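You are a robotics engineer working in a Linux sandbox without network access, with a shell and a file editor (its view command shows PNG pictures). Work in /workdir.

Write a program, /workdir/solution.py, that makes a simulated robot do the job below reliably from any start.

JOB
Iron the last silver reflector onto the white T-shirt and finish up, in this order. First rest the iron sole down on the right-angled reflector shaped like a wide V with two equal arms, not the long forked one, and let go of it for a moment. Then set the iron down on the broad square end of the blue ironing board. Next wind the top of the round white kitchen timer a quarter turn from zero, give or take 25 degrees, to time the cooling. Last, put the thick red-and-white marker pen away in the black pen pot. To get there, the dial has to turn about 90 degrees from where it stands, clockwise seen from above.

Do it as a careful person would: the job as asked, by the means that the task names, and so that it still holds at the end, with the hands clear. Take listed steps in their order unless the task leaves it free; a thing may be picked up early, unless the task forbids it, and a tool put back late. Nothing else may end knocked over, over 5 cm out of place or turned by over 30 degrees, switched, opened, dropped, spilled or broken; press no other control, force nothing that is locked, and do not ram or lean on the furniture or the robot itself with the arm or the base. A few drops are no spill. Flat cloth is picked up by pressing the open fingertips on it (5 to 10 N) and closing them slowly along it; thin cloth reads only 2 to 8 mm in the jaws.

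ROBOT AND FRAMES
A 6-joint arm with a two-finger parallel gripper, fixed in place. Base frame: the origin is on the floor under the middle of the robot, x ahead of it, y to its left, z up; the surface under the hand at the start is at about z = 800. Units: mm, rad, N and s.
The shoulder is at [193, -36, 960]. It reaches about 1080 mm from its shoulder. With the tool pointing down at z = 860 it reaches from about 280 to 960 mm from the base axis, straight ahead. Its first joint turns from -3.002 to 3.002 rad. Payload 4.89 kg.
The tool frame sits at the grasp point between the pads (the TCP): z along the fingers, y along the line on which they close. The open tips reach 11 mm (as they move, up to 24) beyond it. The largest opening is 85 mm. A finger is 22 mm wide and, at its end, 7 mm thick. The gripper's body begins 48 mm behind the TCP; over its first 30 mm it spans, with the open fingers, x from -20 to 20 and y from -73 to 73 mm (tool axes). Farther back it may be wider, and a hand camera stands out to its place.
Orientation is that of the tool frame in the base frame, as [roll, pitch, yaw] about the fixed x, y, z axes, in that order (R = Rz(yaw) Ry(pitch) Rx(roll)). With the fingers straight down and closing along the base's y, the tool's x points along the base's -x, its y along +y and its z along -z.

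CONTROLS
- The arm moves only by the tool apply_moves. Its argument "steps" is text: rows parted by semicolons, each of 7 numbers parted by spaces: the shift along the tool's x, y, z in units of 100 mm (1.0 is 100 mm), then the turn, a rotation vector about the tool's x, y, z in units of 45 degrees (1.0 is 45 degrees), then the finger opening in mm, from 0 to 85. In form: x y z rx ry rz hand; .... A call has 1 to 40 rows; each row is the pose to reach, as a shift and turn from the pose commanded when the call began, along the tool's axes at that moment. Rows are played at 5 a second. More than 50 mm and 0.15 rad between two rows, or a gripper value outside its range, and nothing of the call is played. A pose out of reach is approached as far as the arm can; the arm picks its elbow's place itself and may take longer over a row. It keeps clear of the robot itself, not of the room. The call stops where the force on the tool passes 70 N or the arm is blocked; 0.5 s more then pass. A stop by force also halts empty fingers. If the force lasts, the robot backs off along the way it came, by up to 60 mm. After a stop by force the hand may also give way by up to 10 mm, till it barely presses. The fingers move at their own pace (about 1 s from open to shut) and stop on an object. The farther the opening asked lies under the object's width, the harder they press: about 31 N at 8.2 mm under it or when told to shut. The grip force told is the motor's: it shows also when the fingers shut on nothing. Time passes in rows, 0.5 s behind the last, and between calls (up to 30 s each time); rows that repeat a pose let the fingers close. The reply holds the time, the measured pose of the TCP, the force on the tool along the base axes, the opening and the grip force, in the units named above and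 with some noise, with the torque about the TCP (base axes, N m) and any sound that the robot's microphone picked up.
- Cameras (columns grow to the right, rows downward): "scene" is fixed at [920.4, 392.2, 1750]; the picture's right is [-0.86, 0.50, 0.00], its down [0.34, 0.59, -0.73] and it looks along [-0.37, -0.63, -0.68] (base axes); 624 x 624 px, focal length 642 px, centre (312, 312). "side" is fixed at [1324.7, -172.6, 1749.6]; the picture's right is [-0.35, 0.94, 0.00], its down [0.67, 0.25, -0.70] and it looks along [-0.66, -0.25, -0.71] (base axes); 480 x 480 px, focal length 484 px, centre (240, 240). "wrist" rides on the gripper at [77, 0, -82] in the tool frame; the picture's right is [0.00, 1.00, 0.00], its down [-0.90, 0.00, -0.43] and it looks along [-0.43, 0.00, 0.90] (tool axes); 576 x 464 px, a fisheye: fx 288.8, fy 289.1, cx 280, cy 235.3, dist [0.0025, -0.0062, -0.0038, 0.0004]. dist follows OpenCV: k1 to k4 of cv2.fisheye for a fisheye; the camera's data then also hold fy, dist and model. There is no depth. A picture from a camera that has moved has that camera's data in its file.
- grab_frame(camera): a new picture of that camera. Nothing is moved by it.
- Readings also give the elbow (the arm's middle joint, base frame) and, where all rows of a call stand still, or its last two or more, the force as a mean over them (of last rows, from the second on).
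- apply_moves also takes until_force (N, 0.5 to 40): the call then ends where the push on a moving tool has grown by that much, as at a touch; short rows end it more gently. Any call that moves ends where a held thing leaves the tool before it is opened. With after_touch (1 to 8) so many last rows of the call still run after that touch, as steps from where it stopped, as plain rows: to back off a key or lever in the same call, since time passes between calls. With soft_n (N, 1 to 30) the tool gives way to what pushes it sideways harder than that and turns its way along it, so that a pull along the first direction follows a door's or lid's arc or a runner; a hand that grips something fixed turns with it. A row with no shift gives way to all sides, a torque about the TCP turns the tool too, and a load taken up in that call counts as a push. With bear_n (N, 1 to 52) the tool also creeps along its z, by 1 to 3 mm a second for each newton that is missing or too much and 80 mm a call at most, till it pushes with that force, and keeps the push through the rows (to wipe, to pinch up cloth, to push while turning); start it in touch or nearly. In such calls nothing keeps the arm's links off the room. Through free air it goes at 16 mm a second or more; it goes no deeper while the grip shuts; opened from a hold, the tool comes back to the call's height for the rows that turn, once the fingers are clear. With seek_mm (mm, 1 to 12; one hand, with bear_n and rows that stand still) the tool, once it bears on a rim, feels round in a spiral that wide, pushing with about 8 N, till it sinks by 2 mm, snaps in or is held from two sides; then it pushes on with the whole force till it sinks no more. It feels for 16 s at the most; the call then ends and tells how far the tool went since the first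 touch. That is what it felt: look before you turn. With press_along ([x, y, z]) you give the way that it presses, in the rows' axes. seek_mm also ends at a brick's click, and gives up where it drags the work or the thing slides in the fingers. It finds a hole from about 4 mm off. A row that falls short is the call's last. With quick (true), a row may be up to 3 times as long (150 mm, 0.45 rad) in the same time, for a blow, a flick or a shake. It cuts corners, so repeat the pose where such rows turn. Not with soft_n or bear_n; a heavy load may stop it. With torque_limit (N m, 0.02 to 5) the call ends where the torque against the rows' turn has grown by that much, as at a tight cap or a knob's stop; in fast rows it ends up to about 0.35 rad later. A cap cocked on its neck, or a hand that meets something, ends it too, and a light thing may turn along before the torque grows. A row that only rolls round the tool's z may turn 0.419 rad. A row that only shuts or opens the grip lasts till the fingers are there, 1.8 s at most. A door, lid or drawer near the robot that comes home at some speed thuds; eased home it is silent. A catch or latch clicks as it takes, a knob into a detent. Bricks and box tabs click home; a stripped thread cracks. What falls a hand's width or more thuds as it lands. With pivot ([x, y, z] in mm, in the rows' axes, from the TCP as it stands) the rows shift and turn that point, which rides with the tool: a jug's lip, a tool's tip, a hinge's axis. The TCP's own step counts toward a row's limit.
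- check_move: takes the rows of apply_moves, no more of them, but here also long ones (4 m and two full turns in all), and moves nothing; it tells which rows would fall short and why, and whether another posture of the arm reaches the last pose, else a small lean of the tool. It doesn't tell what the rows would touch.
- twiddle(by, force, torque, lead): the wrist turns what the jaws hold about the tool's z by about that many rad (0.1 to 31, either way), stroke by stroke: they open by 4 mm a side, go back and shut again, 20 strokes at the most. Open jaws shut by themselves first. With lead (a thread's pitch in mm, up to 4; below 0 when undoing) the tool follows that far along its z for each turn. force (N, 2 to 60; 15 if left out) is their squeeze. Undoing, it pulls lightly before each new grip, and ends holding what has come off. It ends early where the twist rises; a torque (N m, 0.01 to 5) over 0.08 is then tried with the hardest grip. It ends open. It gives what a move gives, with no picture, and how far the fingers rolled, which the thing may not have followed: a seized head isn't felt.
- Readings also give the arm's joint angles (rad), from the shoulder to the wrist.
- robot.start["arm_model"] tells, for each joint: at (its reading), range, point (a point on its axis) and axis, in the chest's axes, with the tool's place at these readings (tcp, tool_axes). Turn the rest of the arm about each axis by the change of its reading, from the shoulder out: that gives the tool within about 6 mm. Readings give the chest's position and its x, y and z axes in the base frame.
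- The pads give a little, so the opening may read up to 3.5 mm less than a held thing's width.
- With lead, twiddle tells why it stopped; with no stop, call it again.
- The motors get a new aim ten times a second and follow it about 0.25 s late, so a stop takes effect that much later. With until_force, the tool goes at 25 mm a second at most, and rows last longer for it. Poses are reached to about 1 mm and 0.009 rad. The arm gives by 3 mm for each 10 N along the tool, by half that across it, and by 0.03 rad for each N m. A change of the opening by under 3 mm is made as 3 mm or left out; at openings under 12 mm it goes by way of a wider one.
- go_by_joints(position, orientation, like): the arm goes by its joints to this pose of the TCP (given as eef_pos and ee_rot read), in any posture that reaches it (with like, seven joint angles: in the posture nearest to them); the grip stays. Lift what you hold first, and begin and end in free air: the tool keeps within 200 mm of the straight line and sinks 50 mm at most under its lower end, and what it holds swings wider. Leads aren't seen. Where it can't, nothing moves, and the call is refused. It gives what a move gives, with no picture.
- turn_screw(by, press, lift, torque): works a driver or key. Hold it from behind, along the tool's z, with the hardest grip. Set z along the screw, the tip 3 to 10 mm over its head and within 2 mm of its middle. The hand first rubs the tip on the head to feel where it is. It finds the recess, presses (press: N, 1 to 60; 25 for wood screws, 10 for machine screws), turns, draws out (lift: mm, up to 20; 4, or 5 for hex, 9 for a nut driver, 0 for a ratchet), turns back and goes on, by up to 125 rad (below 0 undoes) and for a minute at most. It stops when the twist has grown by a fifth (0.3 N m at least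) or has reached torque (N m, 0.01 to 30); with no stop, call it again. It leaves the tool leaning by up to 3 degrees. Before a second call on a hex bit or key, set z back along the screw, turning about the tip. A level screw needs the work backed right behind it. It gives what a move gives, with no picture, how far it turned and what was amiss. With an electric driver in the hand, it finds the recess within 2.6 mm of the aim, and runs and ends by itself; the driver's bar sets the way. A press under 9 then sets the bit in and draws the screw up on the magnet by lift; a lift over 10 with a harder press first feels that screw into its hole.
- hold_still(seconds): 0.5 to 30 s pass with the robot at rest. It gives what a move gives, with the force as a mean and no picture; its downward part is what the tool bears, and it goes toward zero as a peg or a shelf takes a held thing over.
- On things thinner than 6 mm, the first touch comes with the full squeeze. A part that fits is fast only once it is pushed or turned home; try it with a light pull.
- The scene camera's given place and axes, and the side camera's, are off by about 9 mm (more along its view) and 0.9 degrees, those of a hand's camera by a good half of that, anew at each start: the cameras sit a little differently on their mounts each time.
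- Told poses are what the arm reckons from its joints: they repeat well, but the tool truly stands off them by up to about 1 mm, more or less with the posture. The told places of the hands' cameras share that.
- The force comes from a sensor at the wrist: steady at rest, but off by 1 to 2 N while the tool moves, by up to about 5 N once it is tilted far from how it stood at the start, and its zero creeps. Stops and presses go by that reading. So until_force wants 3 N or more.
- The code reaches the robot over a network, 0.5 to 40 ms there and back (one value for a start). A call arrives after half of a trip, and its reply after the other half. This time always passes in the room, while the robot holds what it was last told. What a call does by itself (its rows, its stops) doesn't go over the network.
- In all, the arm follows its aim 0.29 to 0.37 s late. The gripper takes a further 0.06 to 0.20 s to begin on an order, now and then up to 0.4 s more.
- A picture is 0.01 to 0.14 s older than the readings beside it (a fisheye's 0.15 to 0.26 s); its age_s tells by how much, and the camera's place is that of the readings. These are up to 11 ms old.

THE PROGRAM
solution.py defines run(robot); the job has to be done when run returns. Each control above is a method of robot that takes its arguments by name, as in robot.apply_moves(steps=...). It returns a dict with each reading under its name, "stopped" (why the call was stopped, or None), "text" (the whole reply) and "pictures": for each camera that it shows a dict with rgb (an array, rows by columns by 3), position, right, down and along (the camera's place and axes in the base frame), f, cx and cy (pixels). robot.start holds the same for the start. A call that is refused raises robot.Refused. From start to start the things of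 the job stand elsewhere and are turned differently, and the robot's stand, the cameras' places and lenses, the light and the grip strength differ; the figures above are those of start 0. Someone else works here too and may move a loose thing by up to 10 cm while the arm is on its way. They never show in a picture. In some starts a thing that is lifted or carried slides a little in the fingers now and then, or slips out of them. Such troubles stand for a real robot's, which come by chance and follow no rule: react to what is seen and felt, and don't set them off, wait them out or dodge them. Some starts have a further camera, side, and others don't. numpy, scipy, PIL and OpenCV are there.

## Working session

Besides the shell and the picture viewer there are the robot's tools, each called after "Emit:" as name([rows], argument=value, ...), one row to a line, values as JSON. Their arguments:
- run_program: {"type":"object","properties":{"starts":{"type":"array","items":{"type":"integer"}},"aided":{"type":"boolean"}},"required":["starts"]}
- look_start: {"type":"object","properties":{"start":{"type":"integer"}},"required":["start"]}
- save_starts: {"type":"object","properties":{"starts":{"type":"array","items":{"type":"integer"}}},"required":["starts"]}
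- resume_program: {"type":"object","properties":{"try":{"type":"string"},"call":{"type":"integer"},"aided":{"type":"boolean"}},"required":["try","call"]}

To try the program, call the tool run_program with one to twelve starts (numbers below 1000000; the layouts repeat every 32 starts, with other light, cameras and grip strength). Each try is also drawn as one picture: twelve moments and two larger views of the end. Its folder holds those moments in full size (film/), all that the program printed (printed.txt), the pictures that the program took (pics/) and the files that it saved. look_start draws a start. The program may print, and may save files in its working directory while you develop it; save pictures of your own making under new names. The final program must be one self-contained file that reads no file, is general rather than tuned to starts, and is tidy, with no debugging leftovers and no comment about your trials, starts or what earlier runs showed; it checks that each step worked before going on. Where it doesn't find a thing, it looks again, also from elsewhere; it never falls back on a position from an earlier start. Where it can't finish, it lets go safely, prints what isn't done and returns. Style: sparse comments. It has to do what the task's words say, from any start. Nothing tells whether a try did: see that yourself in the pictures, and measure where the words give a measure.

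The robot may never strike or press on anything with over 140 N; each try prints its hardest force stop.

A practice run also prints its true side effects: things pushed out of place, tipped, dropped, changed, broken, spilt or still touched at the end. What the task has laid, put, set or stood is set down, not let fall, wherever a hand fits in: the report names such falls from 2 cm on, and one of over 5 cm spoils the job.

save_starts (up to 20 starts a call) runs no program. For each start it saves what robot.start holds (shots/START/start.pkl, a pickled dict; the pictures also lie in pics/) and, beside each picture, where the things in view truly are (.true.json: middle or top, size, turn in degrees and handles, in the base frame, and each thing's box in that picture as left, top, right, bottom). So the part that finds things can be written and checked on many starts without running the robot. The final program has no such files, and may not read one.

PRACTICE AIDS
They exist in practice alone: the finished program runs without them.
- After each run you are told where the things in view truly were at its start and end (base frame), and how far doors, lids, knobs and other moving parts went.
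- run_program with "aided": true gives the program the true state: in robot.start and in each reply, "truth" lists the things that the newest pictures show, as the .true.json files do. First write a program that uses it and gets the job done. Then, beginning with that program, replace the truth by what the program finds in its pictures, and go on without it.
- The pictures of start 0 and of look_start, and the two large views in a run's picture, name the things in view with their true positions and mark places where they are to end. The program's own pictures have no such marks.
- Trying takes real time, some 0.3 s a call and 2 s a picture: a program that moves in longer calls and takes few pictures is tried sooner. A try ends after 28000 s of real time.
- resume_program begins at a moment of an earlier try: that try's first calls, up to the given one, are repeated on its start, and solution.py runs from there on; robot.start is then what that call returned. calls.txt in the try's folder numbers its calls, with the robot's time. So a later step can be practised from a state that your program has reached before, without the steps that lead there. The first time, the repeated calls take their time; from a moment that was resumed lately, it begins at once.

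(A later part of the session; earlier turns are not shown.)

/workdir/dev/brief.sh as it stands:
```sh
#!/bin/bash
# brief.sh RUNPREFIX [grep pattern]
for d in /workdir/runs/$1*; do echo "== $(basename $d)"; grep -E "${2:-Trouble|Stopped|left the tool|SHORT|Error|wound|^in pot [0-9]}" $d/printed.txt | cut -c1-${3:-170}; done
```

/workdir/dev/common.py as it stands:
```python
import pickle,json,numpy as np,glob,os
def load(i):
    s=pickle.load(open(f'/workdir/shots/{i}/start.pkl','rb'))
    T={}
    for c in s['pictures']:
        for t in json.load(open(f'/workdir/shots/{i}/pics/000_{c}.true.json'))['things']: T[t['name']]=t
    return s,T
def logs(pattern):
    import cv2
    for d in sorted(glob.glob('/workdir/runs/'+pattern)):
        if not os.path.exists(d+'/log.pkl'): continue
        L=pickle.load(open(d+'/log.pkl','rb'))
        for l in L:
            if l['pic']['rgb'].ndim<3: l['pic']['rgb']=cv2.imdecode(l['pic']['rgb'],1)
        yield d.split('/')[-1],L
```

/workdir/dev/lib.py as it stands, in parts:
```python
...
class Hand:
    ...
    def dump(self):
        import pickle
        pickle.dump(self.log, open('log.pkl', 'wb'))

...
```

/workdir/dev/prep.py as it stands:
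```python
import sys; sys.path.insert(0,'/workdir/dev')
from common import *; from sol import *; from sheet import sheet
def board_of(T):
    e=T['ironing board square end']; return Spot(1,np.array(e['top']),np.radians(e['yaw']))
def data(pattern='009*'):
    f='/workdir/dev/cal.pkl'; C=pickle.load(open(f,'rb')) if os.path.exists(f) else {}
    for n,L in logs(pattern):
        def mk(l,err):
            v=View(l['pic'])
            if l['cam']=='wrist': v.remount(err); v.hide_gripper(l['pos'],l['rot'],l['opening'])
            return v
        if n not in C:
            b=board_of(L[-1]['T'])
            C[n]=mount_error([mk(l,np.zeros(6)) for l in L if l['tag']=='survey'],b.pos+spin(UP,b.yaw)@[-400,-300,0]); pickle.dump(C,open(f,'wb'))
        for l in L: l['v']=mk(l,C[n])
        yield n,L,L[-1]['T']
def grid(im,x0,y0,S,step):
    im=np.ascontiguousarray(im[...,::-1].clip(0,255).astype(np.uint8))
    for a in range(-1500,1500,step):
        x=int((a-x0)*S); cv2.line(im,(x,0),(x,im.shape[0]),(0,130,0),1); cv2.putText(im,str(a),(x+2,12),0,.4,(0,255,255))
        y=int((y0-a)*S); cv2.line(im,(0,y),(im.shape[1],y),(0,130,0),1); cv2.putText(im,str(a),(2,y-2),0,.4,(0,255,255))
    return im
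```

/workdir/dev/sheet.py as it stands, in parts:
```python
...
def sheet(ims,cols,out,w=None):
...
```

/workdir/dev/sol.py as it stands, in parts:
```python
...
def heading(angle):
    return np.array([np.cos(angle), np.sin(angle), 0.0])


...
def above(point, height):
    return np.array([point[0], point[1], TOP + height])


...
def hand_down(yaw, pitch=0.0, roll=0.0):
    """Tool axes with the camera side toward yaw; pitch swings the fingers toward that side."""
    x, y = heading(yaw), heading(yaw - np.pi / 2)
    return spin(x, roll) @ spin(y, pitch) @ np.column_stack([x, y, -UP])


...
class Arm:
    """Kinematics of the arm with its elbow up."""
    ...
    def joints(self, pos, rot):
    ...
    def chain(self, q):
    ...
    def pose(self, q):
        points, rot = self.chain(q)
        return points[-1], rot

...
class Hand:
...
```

Emit:
run_program(starts=[0,1,2,4,5,6,7,8], aided=true)

```text
start 0: the program ran to its end; ended at 357 s after 168 calls; force stops 0; side effects: none; picture: runs/011_start0/film.png
truly, at the start (base frame, mm): iron middle [925.0, -274.0, 872.0], turned 24.0 degrees; chevron reflector middle [485.0, -668.0, 803.0], its own corners [[492.0, -623.0, 804.0], [439.0, -676.0, 805.0], [510.0, -694.0, 802.0], [510.0, -694.0, 802.0]], 100% lying open; ironing board square end top [354.0, -877.0, 800.0], turned -135.0 degrees; dial middle [363.0, -184.0, 848.0], turned to 0.0 degrees (shut 0.0, open 355.0); laundry marker middle [617.0, -117.0, 809.0], turned -59.0 degrees; pen pot middle [178.0, -459.0, 849.0], turned 161.0 degrees
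truly, at the end (base frame, mm): iron middle [339.0, -870.0, 872.0], turned 108.0 degrees; chevron reflector middle [485.0, -668.0, 802.0], its own corners [[492.0, -623.0, 804.0], [439.0, -676.0, 802.0], [510.0, -694.0, 802.0], [510.0, -694.0, 802.0]], 100% lying open; dial middle [363.0, -182.0, 848.0], turned to 74.7 degrees (shut 0.0, open 355.0); laundry marker middle [173.0, -457.0, 872.0], turned -169.0 degrees; pen pot middle [178.0, -459.0, 849.0], turned 161.0 degrees; iron power slider middle [321.0, -816.0, 927.0], slid to 13.0 (shut 0.0, open 13.0); iron heat dial middle [346.0, -890.0, 868.0], turned to 200.0 degrees (shut 0.0, open 270.0); pencil middle [-148.0, -884.0, 804.0], turned -126.0 degrees; linen spray bottle middle [-170.0, -1032.0, 912.0], turned 65.0 degrees; drawstring middle [169.0, -910.0, 665.0]; linen spray bottle trigger middle [-182.0, -1060.0, 980.0], turned to -0.0 degrees (shut 0.0, open 20.0); ruler middle [-205.0, -856.0, 801.0], turned -139.0 degrees; lint roller middle [-276.0, -785.0, 826.0], turned -123.0 degrees
truly, parts that move: dial turns from 0 (shut) to 355 (open) degrees: 0 at the start, 0 to 95.3 on the way, 74.7 at the end; iron power slider slides from 0 (shut) to 13 (open) mm: 13 at the start, 13 to 13 on the way, 13 at the end; iron heat dial turns from 0 (shut) to 270 (open) degrees: 200 at the start, 200 to 200 on the way, 200 at the end; linen spray bottle trigger turns from 0 (shut) to 20 (open) degrees: -0 at the start, -0 to -0 on the way, -0 at the end

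start 1: the program ran to its end; ended at 86 s after 49 calls; force stops 0; side effects: none; picture: runs/011_start1/film.png
truly, at the start (base frame, mm): iron middle [1035.0, -225.0, 872.0], turned 10.0 degrees; chevron reflector middle [520.0, -633.0, 803.0], its own corners [[528.0, -588.0, 804.0], [474.0, -641.0, 805.0], [545.0, -659.0, 802.0], [545.0, -659.0, 802.0]], 100% lying open; ironing board square end top [389.0, -841.0, 800.0], turned -135.0 degrees; dial middle [556.0, -248.0, 848.0], turned to 0.0 degrees (shut 0.0, open 355.0); laundry marker middle [612.0, 57.0, 809.0], turned 84.0 degrees; pen pot middle [206.0, -304.0, 849.0], turned -129.0 degrees
truly, at the end (base frame, mm): iron middle [1035.0, -225.0, 872.0], turned 10.0 degrees; chevron reflector middle [520.0, -633.0, 803.0], its own corners [[528.0, -588.0, 804.0], [474.0, -641.0, 805.0], [545.0, -659.0, 802.0], [545.0, -659.0, 802.0]], 100% lying open; ironing board square end top [389.0, -841.0, 800.0], turned -135.0 degrees; dial middle [556.0, -248.0, 848.0], turned to 0.0 degrees (shut 0.0, open 355.0); laundry marker middle [612.0, 57.0, 809.0], turned 84.0 degrees; pen pot middle [206.0, -304.0, 849.0], turned -129.0 degrees; pencil middle [-113.0, -849.0, 804.0], turned -126.0 degrees; ruler middle [-170.0, -820.0, 801.0], turned -139.0 degrees; lint roller middle [-240.0, -750.0, 826.0], turned -123.0 degrees; linen spray bottle trigger middle [-147.0, -1025.0, 980.0], turned to -0.0 degrees (shut 0.0, open 20.0); linen spray bottle middle [-134.0, -997.0, 912.0], turned 65.0 degrees
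truly, parts that move: dial turns from 0 (shut) to 355 (open) degrees: 0 at the start, 0 to 0 on the way, 0 at the end; iron heat dial turns from 0 (shut) to 270 (open) degrees: 200 at the start, 200 to 200 on the way, 200 at the end; iron power slider slides from 0 (shut) to 13 (open) mm: 13 at the start, 13 to 13 on the way, 13 at the end; linen spray bottle trigger turns from 0 (shut) to 20 (open) degrees: -0 at the start, -0 to -0 on the way, -0 at the end

start 2: the program ran to its end; ended at 253 s after 123 calls; force stops 0; side effects: none; picture: runs/011_start2/film.png
truly, at the start (base frame, mm): iron middle [957.0, -354.0, 872.0], turned -140.0 degrees; chevron reflector middle [520.0, -633.0, 803.0], its own corners [[528.0, -587.0, 804.0], [475.0, -641.0, 805.0], [546.0, -659.0, 802.0], [546.0, -659.0, 802.0]], 100% lying open; ironing board square end top [389.0, -841.0, 800.0], turned -135.0 degrees; dial middle [342.0, -257.0, 848.0], turned to 0.0 degrees (shut 0.0, open 355.0); laundry marker middle [578.0, -30.0, 809.0], turned 22.0 degrees; pen pot middle [53.0, -490.0, 849.0], turned 100.0 degrees; kitchen timer middle [342.0, -257.0, 817.0], turned -75.0 degrees
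truly, at the end (base frame, mm): iron middle [376.0, -835.0, 872.0], turned 111.0 degrees; chevron reflector middle [520.0, -633.0, 802.0], its own corners [[528.0, -587.0, 804.0], [474.0, -640.0, 802.0], [545.0, -658.0, 802.0], [545.0, -658.0, 802.0]], 100% lying open; ironing board square end top [389.0, -841.0, 800.0], turned -135.0 degrees; dial middle [344.0, -258.0, 848.0], turned to 86.8 degrees (shut 0.0, open 355.0); laundry marker middle [33.0, -492.0, 870.0], turned -169.0 degrees; pen pot middle [52.0, -490.0, 849.0], turned 100.0 degrees; pencil middle [-113.0, -849.0, 804.0], turned -126.0 degrees; ruler middle [-170.0, -820.0, 801.0], turned -139.0 degrees; lint roller middle [-240.0, -750.0, 826.0], turned -123.0 degrees; iron power slider middle [356.0, -781.0, 927.0], slid to 13.0 (shut 0.0, open 13.0); kitchen timer middle [344.0, -258.0, 817.0], turned -78.0 degrees
truly, parts that move: dial turns from 0 (shut) to 355 (open) degrees: 0 at the start, 0 to 95 on the way, 86.8 at the end; iron power slider slides from 0 (shut) to 13 (open) mm: 13 at the start, 13 to 13 on the way, 13 at the end; iron heat dial turns from 0 (shut) to 270 (open) degrees: 200 at the start, 200 to 200 on the way, 200 at the end

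start 4: the program ran to its end; ended at 419 s after 193 calls; force stops 0; side effects: none; picture: runs/011_start4/film.png
truly, at the start (base frame, mm): iron middle [783.0, 637.0, 872.0], turned 139.0 degrees; chevron reflector middle [765.0, -30.0, 803.0], its own corners [[739.0, 8.0, 804.0], [739.0, -68.0, 805.0], [801.0, -30.0, 802.0], [801.0, -30.0, 802.0]], 100% lying open; ironing board square end top [820.0, -270.0, 800.0], turned -90.0 degrees; dial middle [504.0, 125.0, 848.0], turned to 0.0 degrees (shut 0.0, open 355.0); laundry marker middle [317.0, 417.0, 809.0], turned 161.0 degrees; pen pot middle [376.0, -341.0, 849.0], turned -3.0 degrees; kitchen timer middle [504.0, 125.0, 817.0], turned -105.0 degrees
truly, at the end (base frame, mm): iron middle [801.0, -273.0, 872.0], turned 160.0 degrees; chevron reflector middle [765.0, -30.0, 802.0], its own corners [[739.0, 8.0, 805.0], [738.0, -68.0, 802.0], [801.0, -30.0, 802.0], [801.0, -30.0, 802.0]], 100% lying open; dial middle [506.0, 122.0, 848.0], turned to 74.7 degrees (shut 0.0, open 355.0); laundry marker middle [376.0, -350.0, 872.0], turned 168.0 degrees; pen pot middle [376.0, -341.0, 849.0], turned -3.0 degrees; iron heat dial middle [821.0, -280.0, 868.0], turned to 200.0 degrees (shut 0.0, open 270.0); linen spray bottle middle [560.0, -750.0, 912.0], turned 110.0 degrees; drawstring middle [712.0, -425.0, 665.0]; linen spray bottle trigger middle [570.0, -779.0, 980.0], turned to -0.0 degrees (shut 0.0, open 20.0); pencil middle [470.0, -630.0, 804.0], turned -81.0 degrees; ruler middle [410.0, -650.0, 801.0], turned -94.0 degrees
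truly, parts that move: dial turns from 0 (shut) to 355 (open) degrees: 0 at the start, 0 to 95.8 on the way, 74.7 at the end; iron power slider slides from 0 (shut) to 13 (open) mm: 13 at the start, 13 to 13 on the way, 13 at the end; iron heat dial turns from 0 (shut) to 270 (open) degrees: 200 at the start, 200 to 200 on the way, 200 at the end; linen spray bottle trigger turns from 0 (shut) to 20 (open) degrees: -0 at the start, -0 to -0 on the way, -0 at the end

start 5: the program ran to its end; ended at 302 s after 142 calls; force stops 0; side effects: none; picture: runs/011_start5/film.png
truly, at the start (base frame, mm): iron middle [867.0, 411.0, 872.0], turned -161.0 degrees; chevron reflector middle [765.0, -80.0, 803.0], its own corners [[739.0, -42.0, 804.0], [739.0, -118.0, 805.0], [801.0, -80.0, 802.0], [801.0, -80.0, 802.0]], 100% lying open; ironing board square end top [820.0, -320.0, 800.0], turned -90.0 degrees; dial middle [490.0, -72.0, 848.0], turned to 0.0 degrees (shut 0.0, open 355.0); laundry marker middle [335.0, 396.0, 809.0], turned -112.0 degrees; pen pot middle [427.0, -237.0, 849.0], turned -9.0 degrees
truly, at the end (base frame, mm): iron middle [806.0, -318.0, 872.0], turned 157.0 degrees; chevron reflector middle [765.0, -80.0, 802.0], its own corners [[739.0, -42.0, 804.0], [738.0, -118.0, 802.0], [801.0, -80.0, 802.0], [801.0, -80.0, 802.0]], 100% lying open; ironing board square end top [820.0, -320.0, 800.0], turned -90.0 degrees; dial middle [493.0, -74.0, 848.0], turned to 84.6 degrees (shut 0.0, open 355.0); laundry marker middle [435.0, -252.0, 870.0], turned 86.0 degrees; pen pot middle [427.0, -237.0, 849.0], turned -9.0 degrees; kitchen timer middle [493.0, -74.0, 817.0], turned -7.0 degrees; iron power slider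 middle [754.0, -296.0, 927.0], slid to 13.0 (shut 0.0, open 13.0); iron heat dial middle [826.0, -326.0, 868.0], turned to 200.0 degrees (shut 0.0, open 270.0); drop-shaped reflector middle [776.0, 108.0, 802.0], its own corners [[770.0, 124.0, 802.0], [755.0, 87.0, 802.0], [791.0, 99.0, 802.0], [796.0, 130.0, 802.0]], 100% lying open; wavy reflector middle [802.0, 89.0, 802.0], its own corners [[808.0, 136.0, 802.0], [791.0, 34.0, 802.0], [797.0, 37.0, 802.0], [833.0, 113.0, 802.0]], 100% lying open
truly, parts that move: dial turns from 0 (shut) to 355 (open) degrees: 0 at the start, 0 to 92.3 on the way, 84.6 at the end; iron power slider slides from 0 (shut) to 13 (open) mm: 13 at the start, 13 to 13 on the way, 13 at the end; iron heat dial turns from 0 (shut) to 270 (open) degrees: 200 at the start, 200 to 200 on the way, 200 at the end

start 6: the program ran to its end; ended at 441 s after 200 calls; force stops 0; side effects: none; picture: runs/011_start6/film.png
truly, at the start (base frame, mm): iron middle [796.0, 502.0, 872.0], turned -40.0 degrees; chevron reflector middle [765.0, -80.0, 803.0], its own corners [[739.0, -42.0, 804.0], [739.0, -118.0, 805.0], [801.0, -80.0, 802.0], [801.0, -80.0, 802.0]], 100% lying open; ironing board square end top [820.0, -320.0, 800.0], turned -90.0 degrees; dial middle [451.0, 270.0, 848.0], turned to 0.0 degrees (shut 0.0, open 355.0); laundry marker middle [320.0, 511.0, 809.0], turned -29.0 degrees; pen pot middle [547.0, -288.0, 849.0], turned -47.0 degrees; kitchen timer middle [451.0, 270.0, 817.0], turned 2.0 degrees; drop-shaped reflector middle [779.0, 109.0, 802.0], its own corners [[773.0, 125.0, 802.0], [757.0, 89.0, 802.0], [793.0, 100.0, 802.0], [800.0, 131.0, 802.0]], 100% lying open
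truly, at the end (base frame, mm): iron middle [799.0, -320.0, 872.0], turned 157.0 degrees; chevron reflector middle [765.0, -80.0, 802.0], its own corners [[738.0, -43.0, 803.0], [739.0, -118.0, 802.0], [801.0, -80.0, 802.0], [801.0, -80.0, 802.0]], 100% lying open; dial middle [454.0, 274.0, 848.0], turned to 71.9 degrees (shut 0.0, open 355.0); laundry marker middle [547.0, -290.0, 872.0], turned -140.0 degrees; pen pot middle [547.0, -288.0, 849.0], turned -47.0 degrees; iron power slider middle [747.0, -298.0, 927.0], slid to 13.0 (shut 0.0, open 13.0); iron heat dial middle [819.0, -329.0, 868.0], turned to 188.6 degrees (shut 0.0, open 270.0); wavy reflector middle [806.0, 90.0, 802.0], its own corners [[812.0, 136.0, 802.0], [795.0, 35.0, 802.0], [800.0, 37.0, 802.0], [836.0, 114.0, 802.0]], 100% lying open; forked reflector middle [865.0, 48.0, 802.0], its own corners [[822.0, 65.0, 802.0], [822.0, 65.0, 802.0], [903.0, 4.0, 802.0], [856.0, 108.0, 802.0]], 100% lying open; drop-shaped reflector middle [779.0, 109.0, 802.0], its own corners [[773.0, 125.0, 802.0], [757.0, 89.0, 802.0], [793.0, 100.0, 802.0], [800.0, 131.0, 802.0]], 100% lying open; t-shirt middle [843.0, 69.0, 779.0], its own corners [[631.0, 368.0, 803.0], [642.0, -227.0, 803.0], [1015.0, -155.0, 597.0], [1015.0, 292.0, 597.0]], 72% lying open
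truly, parts that move: dial turns from 0 (shut) to 355 (open) degrees: 0 at the start, 0 to 95.3 on the way, 71.9 at the end; iron heat dial turns from 0 (shut) to 270 (open) degrees: 200 at the start, 188.6 to 200.1 on the way, 188.6 at the end; iron power slider slides from 0 (shut) to 13 (open) mm: 13 at the start, 13 to 13 on the way, 13 at the end; linen spray bottle trigger turns from 0 (shut) to 20 (open) degrees: -0 at the start, -0 to -0 on the way, -0 at the end

start 7: the program ran to its end; ended at 206 s after 97 calls; force stops 0; side effects: none; picture: runs/011_start7/film.png
truly, at the start (base frame, mm): iron middle [997.0, -239.0, 872.0], turned 8.0 degrees; chevron reflector middle [379.0, -775.0, 803.0], its own corners [[386.0, -729.0, 804.0], [333.0, -782.0, 805.0], [404.0, -800.0, 802.0], [404.0, -800.0, 802.0]], 100% lying open; ironing board square end top [248.0, -983.0, 800.0], turned -135.0 degrees; dial middle [182.0, -388.0, 848.0], turned to 0.0 degrees (shut 0.0, open 355.0); laundry marker middle [372.0, -296.0, 809.0], turned 155.0 degrees; pen pot middle [253.0, -547.0, 849.0], turned -120.0 degrees
truly, at the end (base frame, mm): iron middle [225.0, -968.0, 872.0], turned 80.0 degrees; chevron reflector middle [379.0, -774.0, 802.0], its own corners [[386.0, -729.0, 802.0], [333.0, -782.0, 802.0], [404.0, -800.0, 802.0], [404.0, -800.0, 802.0]], 100% lying open; ironing board square end top [248.0, -983.0, 800.0], turned -135.0 degrees; dial middle [182.0, -388.0, 848.0], turned to 0.0 degrees (shut 0.0, open 355.0); laundry marker middle [372.0, -296.0, 809.0], turned 155.0 degrees; pen pot middle [253.0, -547.0, 849.0], turned -120.0 degrees; kitchen timer middle [182.0, -388.0, 817.0], turned -109.0 degrees
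truly, parts that move: dial turns from 0 (shut) to 355 (open) degrees: 0 at the start, 0 to 0 on the way, 0 at the end; iron heat dial turns from 0 (shut) to 270 (open) degrees: 200 at the start, 200 to 200.2 on the way, 200.2 at the end; iron power slider slides from 0 (shut) to 13 (open) mm: 13 at the start, 13 to 13 on the way, 13 at the end

start 8: the program ran to its end; ended at 265 s after 116 calls; force stops 0; side effects: none; picture: runs/011_start8/film.png
truly, at the start (base frame, mm): iron middle [1037.0, -126.0, 872.0], turned 96.0 degrees; chevron reflector middle [520.0, -633.0, 803.0], its own corners [[528.0, -587.0, 804.0], [475.0, -641.0, 805.0], [546.0, -659.0, 802.0], [546.0, -659.0, 802.0]], 100% lying open; ironing board square end top [389.0, -841.0, 800.0], turned -135.0 degrees; dial middle [268.0, -317.0, 848.0], turned to 0.0 degrees (shut 0.0, open 355.0); laundry marker middle [518.0, 42.0, 809.0], turned -18.0 degrees; pen pot middle [84.0, -502.0, 849.0], turned -31.0 degrees; kitchen timer middle [268.0, -317.0, 817.0], turned 101.0 degrees
truly, at the end (base frame, mm): iron middle [372.0, -832.0, 872.0], turned 111.0 degrees; chevron reflector middle [520.0, -632.0, 802.0], its own corners [[528.0, -586.0, 803.0], [474.0, -640.0, 802.0], [545.0, -658.0, 802.0], [545.0, -658.0, 802.0]], 100% lying open; ironing board square end top [389.0, -841.0, 800.0], turned -135.0 degrees; dial middle [267.0, -318.0, 848.0], turned to 85.9 degrees (shut 0.0, open 355.0); laundry marker middle [84.0, -502.0, 872.0], turned -175.0 degrees; pen pot middle [84.0, -502.0, 849.0], turned -31.0 degrees; iron power slider middle [352.0, -779.0, 927.0], slid to 13.0 (shut 0.0, open 13.0); kitchen timer middle [267.0, -318.0, 817.0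], turned 98.0 degrees; iron heat dial middle [380.0, -852.0, 868.0], turned to 200.0 degrees (shut 0.0, open 270.0)
truly, parts that move: dial turns from 0 (shut) to 355 (open) degrees: 0 at the start, 0 to 92.9 on the way, 85.9 at the end; iron power slider slides from 0 (shut) to 13 (open) mm: 13 at the start, 13 to 13 on the way, 13 at the end; iron heat dial turns from 0 (shut) to 270 (open) degrees: 200 at the start, 200 to 200 on the way, 200 at the end
```

```bash
cd /workdir && dev/brief.sh 011 'Trouble|Stopped|^STOP.*left the tool|SHORT|Error|wound|^in pot [0-9]|^carry' 130 | uniq; grep -v '^ *$' runs/011_start6/printed.txt | sed -n '8,42p' | cut -c1-130
```

```text
== 011_start0
carry 0.6 (0, 5, 0, 0, 99, np.float64(0.0))
carry 0.3 (1, 10, 0, 0, -17, np.float64(0.0))
wound 96.0 0.4589865835228337 0.4479597732768582
in pot 0
Trouble: the marker is not in the pen pot.
in pot 0
Trouble: the marker was not found.
Stopped: the marker was not found. Not done: put the marker in the pen pot
== 011_start1
SHORT of [-114. -713. 1095.] t 53.2 [ -97.3 -719.7 1095. ] F [-0.8 -0.9  0.3] T [0.11, -0.12, 0.04] open 85.1 0.1 
Trouble: a move was cut short.
SHORT of [-114. -713. 1095.] t 58.8 [ -98.9 -718.9 1095.1] F [-0.6 -0.7  0.6] T [0.07, -0.1, 0.01] open 85.1 0.1 
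Trouble: a move was cut short.
SHORT of [-114. -713. 1095.] t 64.3 [ -98.4 -719.  1094.5] F [-0.7 -1.3  0.1] T [0.15, -0.12, 0.07] open 85.1 0.1 
Trouble: a move was cut short.
SHORT of [-114. -713. 1095.] t 69.7 [-101.6 -718.  1095. ] F [-0.8 -0.5  0. ] T [0.07, -0.14, 0.02] open 85.1 0.1 
Trouble: a move was cut short.
SHORT of [-114. -713. 1095.] t 75.1 [-100.4 -718.1 1095.3] F [-0.6 -0.5  0.1] T [0.05, -0.08, 0.02] open 85.1 0.1 
Trouble: a move was cut short.
SHORT of [-114. -713. 1095.] t 80.6 [ -97.1 -719.9 1094.3] F [-0.7  0.   0.2] T [-0.01, -0.1, 0.0] open 85.1 0.0 
Trouble: a move was cut short.
SHORT of [-114. -713. 1095.] t 86.0 [ -98.6 -718.4 1095.4] F [-0.3 -0.6  0. ] T [0.07, -0.04, 0.03] open 85.1 0.0 
Trouble: a move was cut short.
Stopped: a move was cut short. Not done: rest the iron on the V reflector; set the iron down on the square end of the board; wind 
== 011_start2
carry 3.4 (1, 20, -9, 0, -94, np.float64(0.0))
carry 0.3 (1, 10, 0, 0, -16, np.float64(0.0))
wound 97.0 -2.9614300058801746 -2.9521985976019844
STOP t 227.8 [  66.7 -489.1  951.2] F [-0.7 -0.6  0.4] T [0.05, -0.13, -0.01] open 0.0 22.3 stopped in row 20: the held thing left
Trouble: the marker slipped out.
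SHORT of [ -63. -497. 1067.] t 238.5 [  13.5 -514.6 1062.2] F [-0.8  0.8  0.3] T [-0.1, -0.1, -0.05] open 85.3 0.0 
Trouble: a move was cut short.
in pot 4
SHORT of [ -47. -496.  979.] t 248.2 [  19.6 -512.6  978.6] F [-0.5  0.   0.4] T [0.0, -0.05, -0.02] open 85.3 0.1 
Trouble: a move was cut short.
SHORT of [   9. -516. 1067.] t 249.4 [  19.6 -512.5  979.9] F [-0.2  0.4  0.2] T [-0.04, -0.03, -0.02] open 85.3 0.0 
Trouble: a move was cut short.
SHORT of [   9. -516. 1067.] t 250.6 [  19.6 -512.6  979.8] F [-0.2  0.6  0.5] T [-0.07, -0.01, -0.03] open 85.3 0.0 
Trouble: a move was cut short.
SHORT of [   9. -516. 1067.] t 251.7 [  19.6 -512.6  979.8] F [-0.3  0.8  0.6] T [-0.1, -0.02, -0.04] open 85.3 0.1 
Trouble: a move was cut short.
SHORT of [   9. -516. 1067.] t 252.9 [  19.6 -512.6  979.8] F [-0.1  0.8  0.6] T [-0.1, 0.0, -0.03] open 85.3 0.1 
Trouble: a move was cut short.
Stopped: a move was cut short. Not done: put the marker in the pen pot
== 011_start4
carry 4.4 (0, -5, -15, 0, 38, np.float64(0.0))
carry 0.1 (0, 0, 0, 0, -18, np.float64(0.0))
wound 96.4 -3.396962538809542 -3.41247081393358
in pot 6
Trouble: the marker is not in the pen pot.
in pot 14
Trouble: the marker was not found.
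Stopped: the marker was not found. Not done: put the marker in the pen pot
== 011_start5
carry 0.6 (0, -10, 0, 0, -25, np.float64(0.0))
STOP t 67.5 [798.1  -1.3 955.4] F [ 0.1  0.2 -0.4] T [-0.06, 0.02, -0.01] open 0.0 16.3 stopped in row 19: the held thing left the
SHORT of [785. -81. 953.] t 67.5 [798.1  -1.3 955.4] F [ 0.1  0.2 -0.4] T [-0.06, 0.02, -0.01] open 0.0 16.3 stopped in row 19: th
Trouble: a move was cut short.
carry 0.0 (0, 0, 0, 0, -8, np.float64(0.0))
STOP t 91.3 [813.9  77.1 953.2] F [-0.22  0.   -0.29] T [0.02, -0.04, 0.0] open 0.0 1.4 stopped in row 9: the held thing left the 
SHORT of [814.  76. 953.] t 91.3 [813.9  77.1 953.2] F [-0.22  0.   -0.29] T [0.02, -0.04, 0.0] open 0.0 1.4 stopped in row 9: the
Trouble: a move was cut short.
carry 0.1 (0, 0, 0, 0, -10, np.float64(0.0))
carry 0.1 (0, 0, 0, 0, -16, np.float64(0.0))
wound 92.2 4.678360864391303 4.600217326690973
in pot 250
== 011_start6
carry 0.9 (0, 5, 0, 0, -146, np.float64(0.0))
carry 0.1 (0, 0, 0, 0, -18, np.float64(0.0))
STOP t 107.8 [768.1 -76.2 952.5] F [ 0.2 -0.2  0.1] T [0.04, 0.03, 0.01] open 0.0 30.6 stopped in row 9: the held thing left the t
SHORT of [768. -76. 953.] t 107.8 [768.1 -76.2 952.5] F [ 0.2 -0.2  0.1] T [0.04, 0.03, 0.01] open 0.0 30.6 stopped in row 9: the 
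Trouble: a move was cut short.
carry 0.1 (0, 0, 0, 0, -21, np.float64(0.0))
wound 94.0 4.724312551217325 4.673953559533305
Trouble: the marker is no longer where it was.
in pot 0
Trouble: the marker is not in the pen pot.
in pot 0
Trouble: the marker was not found.
Stopped: the marker was not found. Not done: put the marker in the pen pot
== 011_start7
carry 4.5 (0, 15, -3, -170, -64, np.float64(0.0))
Trouble: the iron is no longer where it was.
carry 3.7 (0, 10, -6, -40, 65, np.float64(0.0))
Trouble: the iron slipped out.
carry 3.7 (0, 10, -6, -40, 60, np.float64(0.0))
carry 2.9 (1, 30, 0, -20, 8, np.float64(10.0))
SHORT of [ 147. -380.  932.] t 174.5 [ 161.8 -378.   956.7] F [ 0.9 -0.3  0.8] T [-0.01, 0.2, 0.03] open 85.2 0.0 
Trouble: a move was cut short.
SHORT of [ 148. -380.  932.] t 179.8 [ 161.7 -378.6  956.6] F [ 1.1 -0.3  0.7] T [0.01, 0.25, 0.02] open 85.2 0.0 
Trouble: a move was cut short.
SHORT of [ 147. -381.  932.] t 185.0 [ 161.2 -378.6  955.8] F [ 0.7 -0.4  1.2] T [0.0, 0.2, 0.05] open 85.2 0.1 
Trouble: a move was cut short.
SHORT of [ 147. -381.  932.] t 190.3 [ 160.9 -378.5  956.6] F [ 0.6 -0.7  0.7] T [0.04, 0.16, 0.04] open 85.2 0.0 
Trouble: a move was cut short.
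SHORT of [ 148. -381.  932.] t 195.5 [ 160.8 -379.5  955.8] F [ 0.7 -0.5  0.9] T [0.01, 0.2, 0.04] open 85.2 0.1 
Trouble: a move was cut short.
SHORT of [ 147. -381.  932.] t 200.8 [ 161.3 -379.3  956.4] F [ 0.8 -0.6  1.3] T [0.03, 0.21, 0.05] open 85.2 0.0 
Trouble: a move was cut short.
SHORT of [ 148. -381.  932.] t 206.0 [ 162.2 -379.   956.1] F [ 1.3 -0.5  1. ] T [0.0, 0.28, 0.03] open 85.2 0.0 
Trouble: a move was cut short.
Stopped: a move was cut short. Not done: wind the timer; put the marker in the pen pot
== 011_start8
carry 6.7 (1, 20, 18, -20, 10, np.float64(0.0))
carry 0.5 (0, -10, 0, 0, 2, np.float64(0.0))
STOP t 111.8 [ 519.2 -641.5  953.2] F [-0.42  0.04 -1.6 ] T [-0.02, -0.08, 0.0] open 0.0 1.2 stopped in row 9: the held thing left
SHORT of [ 519. -641.  953.] t 111.8 [ 519.2 -641.5  953.2] F [-0.42  0.04 -1.6 ] T [-0.02, -0.08, 0.0] open 0.0 1.2 stopped in ro
Trouble: a move was cut short.
carry 0.5 (0, -10, 0, 0, -5, np.float64(0.0))
wound 94.2 0.196764281403327 0.15275631448454702
in pot 260
#9 inspect iron 0.88 [797. 502.] -40 err [0.7 0.1] -0
carry 0.9 (0, 5, 0, 0, -146, np.float64(0.0))
#10 confirm iron 0.90 [796. 502.] -40 err [-0.3  0.3] -0
at handle t 63.3 [778.6 516.7 911.2] F [2.1 1.3 5.1] T [0.1, 0.13, -0.01] open 65.7 1.5 
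gripped t 69.3 [779.5 516.8 911.8] F [2.56 1.53 5.34] T [0.35, 0.01, 0.01] open 36.5 38.8 
lifted t 71.8 [767.6 507.5 945.8] F [  1.03   0.43 -11.75] T [0.08, 0.02, 0.01] open 36.5 39.1 
      true iron [783.0, 491.0, 906.0] -40.0 1 [832.0, 980.0]
over t 80.0 [782.7 -81.1 956.8] F [  1.51   1.26 -10.97] T [-0.09, 0.04, 0.11] open 36.5 38.6 
      true iron [761.0, -76.0, 917.0] 174.0 1 [843.0, 991.0]
STOP t 84.7 [782.9 -81.4 913.4] F [0.4 0.  1.7] T [0.05, 0.23, 0.06] open 36.5 38.8 stopped in row 18: the force on the tool chang
down t 84.7 [782.9 -81.4 913.4] F [0.4 0.  1.7] T [0.05, 0.23, 0.06] open 36.5 38.8 stopped in row 18: the force on the tool chang
      true iron [761.0, -77.0, 874.0] 174.0 0 [801.0, 946.0]
      true iron [761.0, -76.0, 874.0] 175.0 0 [802.0, 946.0]
      true laundry marker [320.0, 511.0, 809.0] -29.0 0 [800.0, 818.0]
#15 inspect iron 0.93 [761. -75.] 174 err [0.3 0.6] -1
carry 0.1 (0, 0, 0, 0, -18, np.float64(0.0))
#16 confirm iron 0.93 [763. -76.] 174 err [2.2 0.3] -1
at handle t 103.9 [785.7 -77.4 910.3] F [ 0.5 -0.6  0.3] T [0.08, 0.09, 0.0] open 65.4 0.0 
gripped t 105.7 [785.7 -77.9 910.6] F [ 0.05 -1.61  0.71] T [-0.02, -0.01, 0.0] open 32.3 39.1 
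STOP t 107.8 [768.1 -76.2 952.5] F [ 0.2 -0.2  0.1] T [0.04, 0.03, 0.01] open 0.0 30.6 stopped in row 9: the held thing left the t
SHORT of [768. -76. 953.] t 107.8 [768.1 -76.2 952.5] F [ 0.2 -0.2  0.1] T [0.04, 0.03, 0.01] open 0.0 30.6 stopped in row 9: the 
Trouble: a move was cut short.
      true iron [762.0, -76.0, 874.0] 178.0 0 [802.0, 946.0]
      true laundry marker [320.0, 511.0, 809.0] -29.0 0 [800.0, 818.0]
#18 inspect iron 0.92 [762. -76.] 177 err [0.1 0.3] -1
carry 0.1 (0, 0, 0, 0, -21, np.float64(0.0))
#19 confirm iron 0.93 [764. -76.] 178 err [2.  0.4] -0
at handle t 125.1 [786.3 -76.5 910.4] F [ 0.3 -0.4 -0.7] T [0.07, 0.03, 0.01] open 65.4 0.0 
gripped t 126.9 [786.4 -77.  910.5] F [ 0.15 -0.83 -0.01] T [0.08, 0.0, 0.0] open 32.3 38.8 
lifted t 129.5 [769.5 -75.  952.7] F [  1.85   0.3  -10.93] T [0.0, 0.07, 0.07] open 32.3 38.3 
      true iron [745.0, -74.0, 916.0] 178.0 0 [843.0, 989.0]
over t 132.9 [ 822.  -330.3  953.3] F [  1.15   0.32 -11.28] T [0.12, 0.11, 0.11] open 32.3 39.0 
      true iron [799.0, -321.0, 917.0] 157.0 0 [844.0, 990.0]
STOP t 137.1 [ 822.  -330.3  909.3] F [ 0.2  0.5 -9.4] T [0.11, -0.12, 0.1] open 32.3 39.0 stopped in row 17: the force on the too
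down t 139.5 [ 821.6 -330.2  909. ] F [ 0.26 -0.55  1.58] T [0.56, 0.09, 0.26] open 32.3 38.7 
```

```bash
cd /workdir && cat > dev/e7.py <<'E'
def run(robot):
    h=Hand(robot); rng=np.random.default_rng(0); out=[]
    for k in range(1500):
        while True:
            r=rng.uniform(220,800); az=rng.uniform(-2.1,1.6)
            pos=above(h.arm.root+r*heading(az),rng.uniform(25,380)); rot=hand_down(rng.uniform(-3.2,3.2),rng.uniform(-.9,.9),rng.uniform(-.4,.4)*(k%2))
            q=h.arm.joints(pos,rot)
            if q is not None: break
        poses=[h.arm.pose(x) for x in np.linspace(h.q,q,7)[1:]]
        rows=[(*(p-h.pos)@h.rot/100,*Rotation.from_matrix(h.rot.T@R).as_rotvec()/(np.pi/4),85) for p,R in poses]
        try: r=robot.check_move(steps="; ".join(" ".join(f"{x:.5f}" for x in row) for row in rows))
        except robot.Refused as e: r={'text':'REF '+str(e)}
        out.append((q,r))
    pickle.dump(out,open('chk.pkl','wb'))
E
cat dev/sol.py dev/e7.py > solution.py
cat > dev/t4.py <<'E'
from prep import *
for n,L in logs('011_start6'):
    print([(i+1,l['T'].get('iron heat dial',{}).get('now')) for i,l in enumerate(L)][8:24])
    ims=[L[i]['pic']['rgb'][...,::-1] for i in (9,10,11,14)]
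    k=[i for i,l in enumerate(L) if l['tag']=='inspect pen pot'][1]
    ims+=[L[i]['pic']['rgb'][...,::-1] for i in (k-1,k,k+1,k+2)]
    sheet(ims,4,'pics/sv.png',440)
E
python3 dev/t4.py
```

```text
[(9, 200.0), (10, 200.0), (11, 200.0), (12, 188.6), (13, 188.6), (14, 188.6), (15, 188.6), (16, 188.6), (17, 188.6), (18, 188.6), (19, 188.6), (20, 188.6), (21, 188.6), (22, 188.6), (23, 188.6), (24, 188.6)]
```

View /workdir/pics/sv.png

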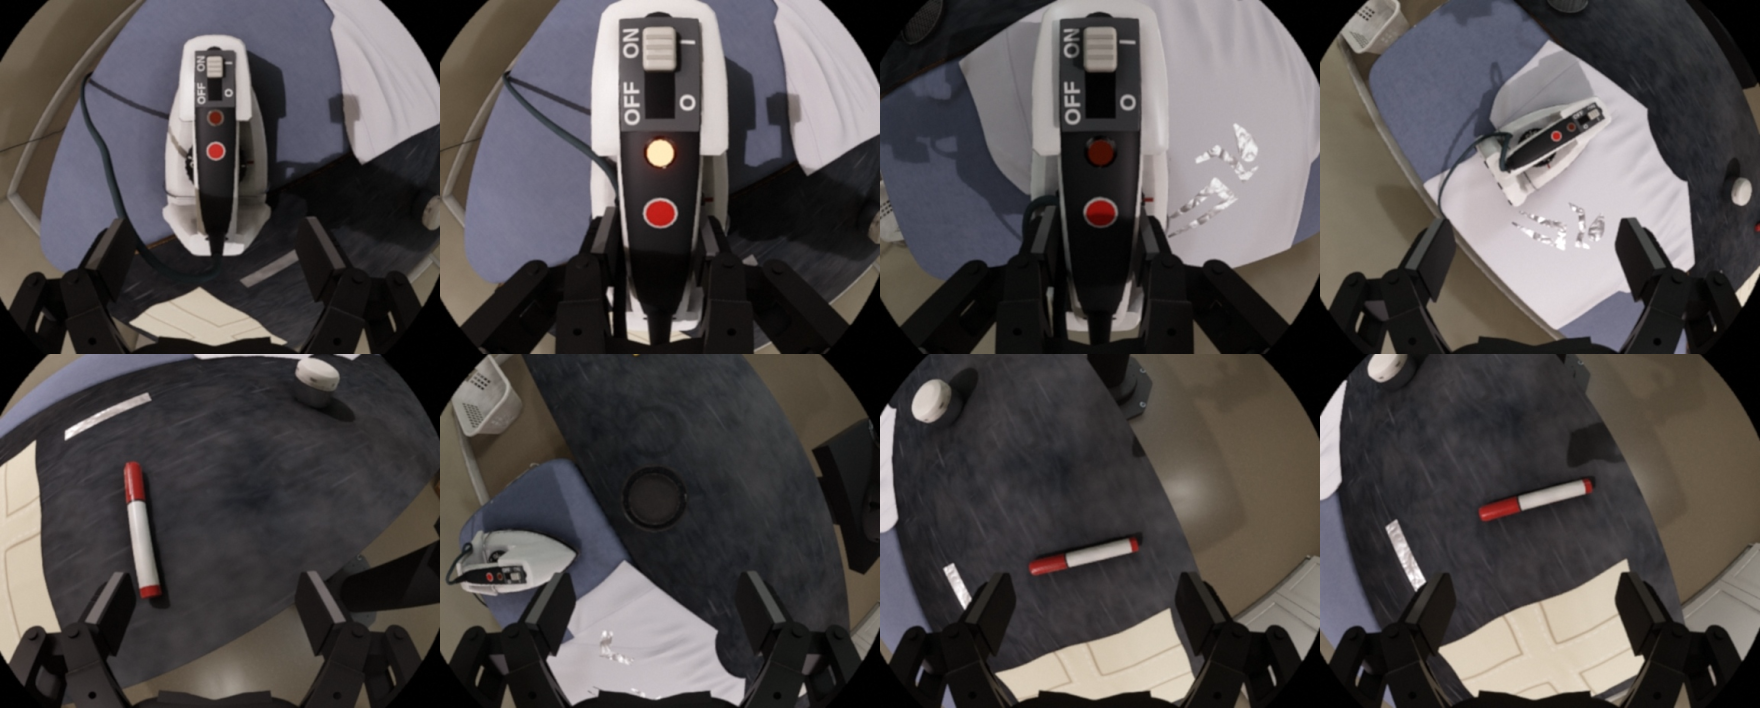

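Emit:
run_program(starts=[3], aided=true)

```text
start 3: the program ran to its end; ended at 20 s after 1500 calls; force stops 0; side effects: none; picture: runs/012_start3/film.png
truly, at the start (base frame, mm): iron middle [892.0, 349.0, 873.0], turned -41.0 degrees; chevron reflector middle [765.0, -80.0, 803.0], its own corners [[739.0, -42.0, 804.0], [739.0, -118.0, 805.0], [801.0, -80.0, 802.0], [801.0, -80.0, 802.0]], 100% lying open; ironing board square end top [820.0, -320.0, 800.0], turned -90.0 degrees; dial middle [361.0, -27.0, 848.0], turned to 0.0 degrees (shut 0.0, open 355.0); laundry marker middle [483.0, 151.0, 809.0], turned -84.0 degrees; pen pot middle [508.0, -324.0, 849.0], turned 168.0 degrees; kitchen timer middle [361.0, -27.0, 817.0], turned 5.0 degrees
truly, at the end (base frame, mm): iron middle [892.0, 349.0, 873.0], turned -41.0 degrees; chevron reflector middle [765.0, -80.0, 803.0], its own corners [[739.0, -42.0, 804.0], [739.0, -118.0, 805.0], [801.0, -80.0, 802.0], [801.0, -80.0, 802.0]], 100% lying open; ironing board square end top [820.0, -320.0, 800.0], turned -90.0 degrees; dial middle [361.0, -27.0, 848.0], turned to 0.0 degrees (shut 0.0, open 355.0); laundry marker middle [483.0, 151.0, 809.0], turned -84.0 degrees; pen pot middle [508.0, -324.0, 849.0], turned 168.0 degrees; kitchen timer middle [361.0, -27.0, 817.0], turned 5.0 degrees
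truly, parts that move: dial turns from 0 (shut) to 355 (open) degrees: 0 at the start, 0 to 0 on the way, 0 at the end
```

```bash
cd /workdir && python3 - <<'E'
import pickle,re,collections,numpy as np
D=pickle.load(open('runs/012_start3/chk.pkl','rb'))
print(D[0][1])
C=collections.Counter(re.sub(r'[-\d.]+','N',r['text'])[:260] for q,r in D)
for k,v in C.most_common(12): print(v,k)
E
python3 - <<'E'
import sys; sys.path.insert(0,'/workdir/dev')
from common import *
s,T=load(3); print({k:v for k,v in s.items() if k not in('pictures','text','arm_model')})
E
```

```text
{'stopped': None, 'text': 'every row is in reach', 'every row is in reach': '', 'truth': [{'name': 'iron', 'centre': [892.0, 349.0, 873.0], 'size': [220.0, 128.0, 145.0], 'yaw': -41.0, 'tilt': 0, 'foot_top_z': [800.0, 945.0], 'handles': [[875.0, 363.0, 913.0]]}, {'name': 'chevron reflector', 'centre': [765.0, -80.0, 803.0], 'corners': [[801.0, -80.0, 802.0], [755.0, -28.0, 802.0], [739.0, -42.0, 804.0], [755.0, -132.0, 805.0]], 'top_z': 805.0, 'own_corners': [[739.0, -42.0, 804.0], [739.0, -118.0, 805.0], [801.0, -80.0, 802.0], [801.0, -80.0, 802.0]], 'lies_open': 1.0}, {'name': 'ironing board square end', 'top': [820.0, -320.0, 800.0], 'size': [250.0, 300.0], 'yaw': -90.0}, {'name': 'dial', 'centre': [361.0, -27.0, 848.0], 'moves': 'turns', 'axis': [0.0, 0.0, -1.0], 'pivot': [361.0, -27.0, 839.0], 'now': 0.0, 'shut_open': [0.0, 355.0]}, {'name': 'laundry marker', 'centre': [483.0, 151.0, 809.0], 'size': [135.0, 20.0, 18.0], 'yaw': -84.0, 'tilt': 0, 'foot_top_z': [800.0, 818.0]}, {'name': 'pen pot', 'centre': [508.0, -324.0, 849.0], 'size': [80.0, 80.0, 98.0], 'yaw': 168.0, 'tilt': 0, 'foot_top_z': [800.0, 898.0]}, {'name': 'kitchen timer', 'centre': [361.0, -27.0, 817.0], 'size': [62.0, 62.0, 34.0], 'yaw':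 5.0, 'tilt': 0, 'foot_top_z': [800.0, 834.0]}], 'pictures': {}}
1153 every row is in reach
86 would fall short: row N (row N: joint N at its end (N is at the shoulder); short by N mm and N rad; another posture of the arm reaches the last pose)
81 would fall short: row N (row N: the arm would meet the robot's body; short by N mm and N rad; no clear posture reaches the last pose from here; it does with the tool turned by [N, N, N] rad about the base axes)
51 would fall short: row N, N (row N: joint N at its end (N is at the shoulder); short by N mm and N rad; another posture of the arm reaches the last pose)
39 would fall short: row N, N (row N: the arm would meet the robot's body; short by N mm and N rad; no clear posture reaches the last pose from here; it does with the tool turned by [N, N, N] rad about the base axes)
20 would fall short: row N, N (row N: the arm would meet the robot's body; short by N mm and N rad; no clear posture reaches the last pose from here)
11 would fall short: row N, N (row N: joint N at its end (N is at the shoulder); short by N mm and N rad; no clear posture reaches the last pose from here; it does with the tool turned by [N, N, N] rad about the base axes)
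9 would fall short: row N (row N: the arm would meet the robot's body; short by N mm and N rad; another posture of the arm reaches the last pose)
8 would fall short: row N, N (row N: the arm would meet the robot's body; short by N mm and N rad; another posture of the arm reaches the last pose)
7 would fall short: row N, N, N (row N: joint N at its end (N is at the shoulder); short by N mm and N rad; another posture of the arm reaches the last pose)
7 would fall short: row N, N, N (row N: the arm would meet the robot's body; short by N mm and N rad; no clear posture reaches the last pose from here; it does with the tool turned by [N, N, N] rad about the base axes)
6 would fall short: row N, N, N (row N: the arm would meet the robot's body; short by N mm and N rad; no clear posture reaches the last pose from here)
{'stopped': None, 't': 0.0, 'eef_pos': [575.7, -194.2, 1126.6], 'ee_rot': [-3.142, 0.0, -3.141], 'contact_force': [0.0, 0.0, 0.0], 'wrist_torque': [0.0, 0.0, 0.0], 'opening': 85.2, 'gripper_force': 0.2, 'joint angles': [-0.606, 0.101, 0.0, 1.506, 1.607, 1.571, -0.606], 'elbow': [99.2, -18.8, 1383.0], 'chest position': [-0.1, 0.0, 959.9], 'chest axes': [[1.0, -0.0002, 0.0], [0.0002, 1.0, 0.0], [0.0, 0.0, 1.0]]}
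```

```bash
cd /workdir && cat > dev/t5.py <<'E'
import sys; sys.path.insert(0,'/workdir/dev')
from common import *; from sol import *; from sheet import sheet
import re,collections
s,T=load(3); a=Arm(s)
D=pickle.load(open('runs/012_start3/chk.pkl','rb'))
print(collections.Counter(re.findall(r'joint (\d) at its',r['text'])[0] for q,r in D if 'at its end' in r['text']))
Q=np.array([q for q,r in D]); K=np.array([0 if 'every' in r['text'] else 1 if 'body' in r['text'] else 2 if 'at its end' in r['text'] else 3 for q,r in D])
print(set(r['text'][:120] for (q,r),k in zip(D,K) if k==3))
def plot(x,y,n):
    im=np.full((400,400,3),255,np.uint8)
    for u,v,k in zip(x,y,K): cv2.circle(im,(int(10+380*(u-x.min())/np.ptp(x)),int(390-370*(v-y.min())/np.ptp(y))),2,[(0,180,0),(0,0,255),(255,200,150),(0,0,0)][k],-1)
    cv2.putText(im,f'{n} x {x.min():.2f}..{x.max():.2f} y {y.min():.2f}..{y.max():.2f}',(2,12),0,.42,(0,0,0)); return im
P=np.array([a.chain(q)[0] for q in Q])
ims=[plot(Q[:,i],Q[:,j],f'q{i+1},q{j+1}') for i,j in ((0,1),(0,2),(2,3),(3,4),(2,4),(4,5))]+[plot(P[:,4,0],P[:,4,1],'tcp'),plot(P[:,3,0],P[:,3,1],'w3')]
sheet(ims,4,'pics/sv.png')
E
python3 dev/t5.py
```

```text
Counter({'6': 167, '3': 1})
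set()
```

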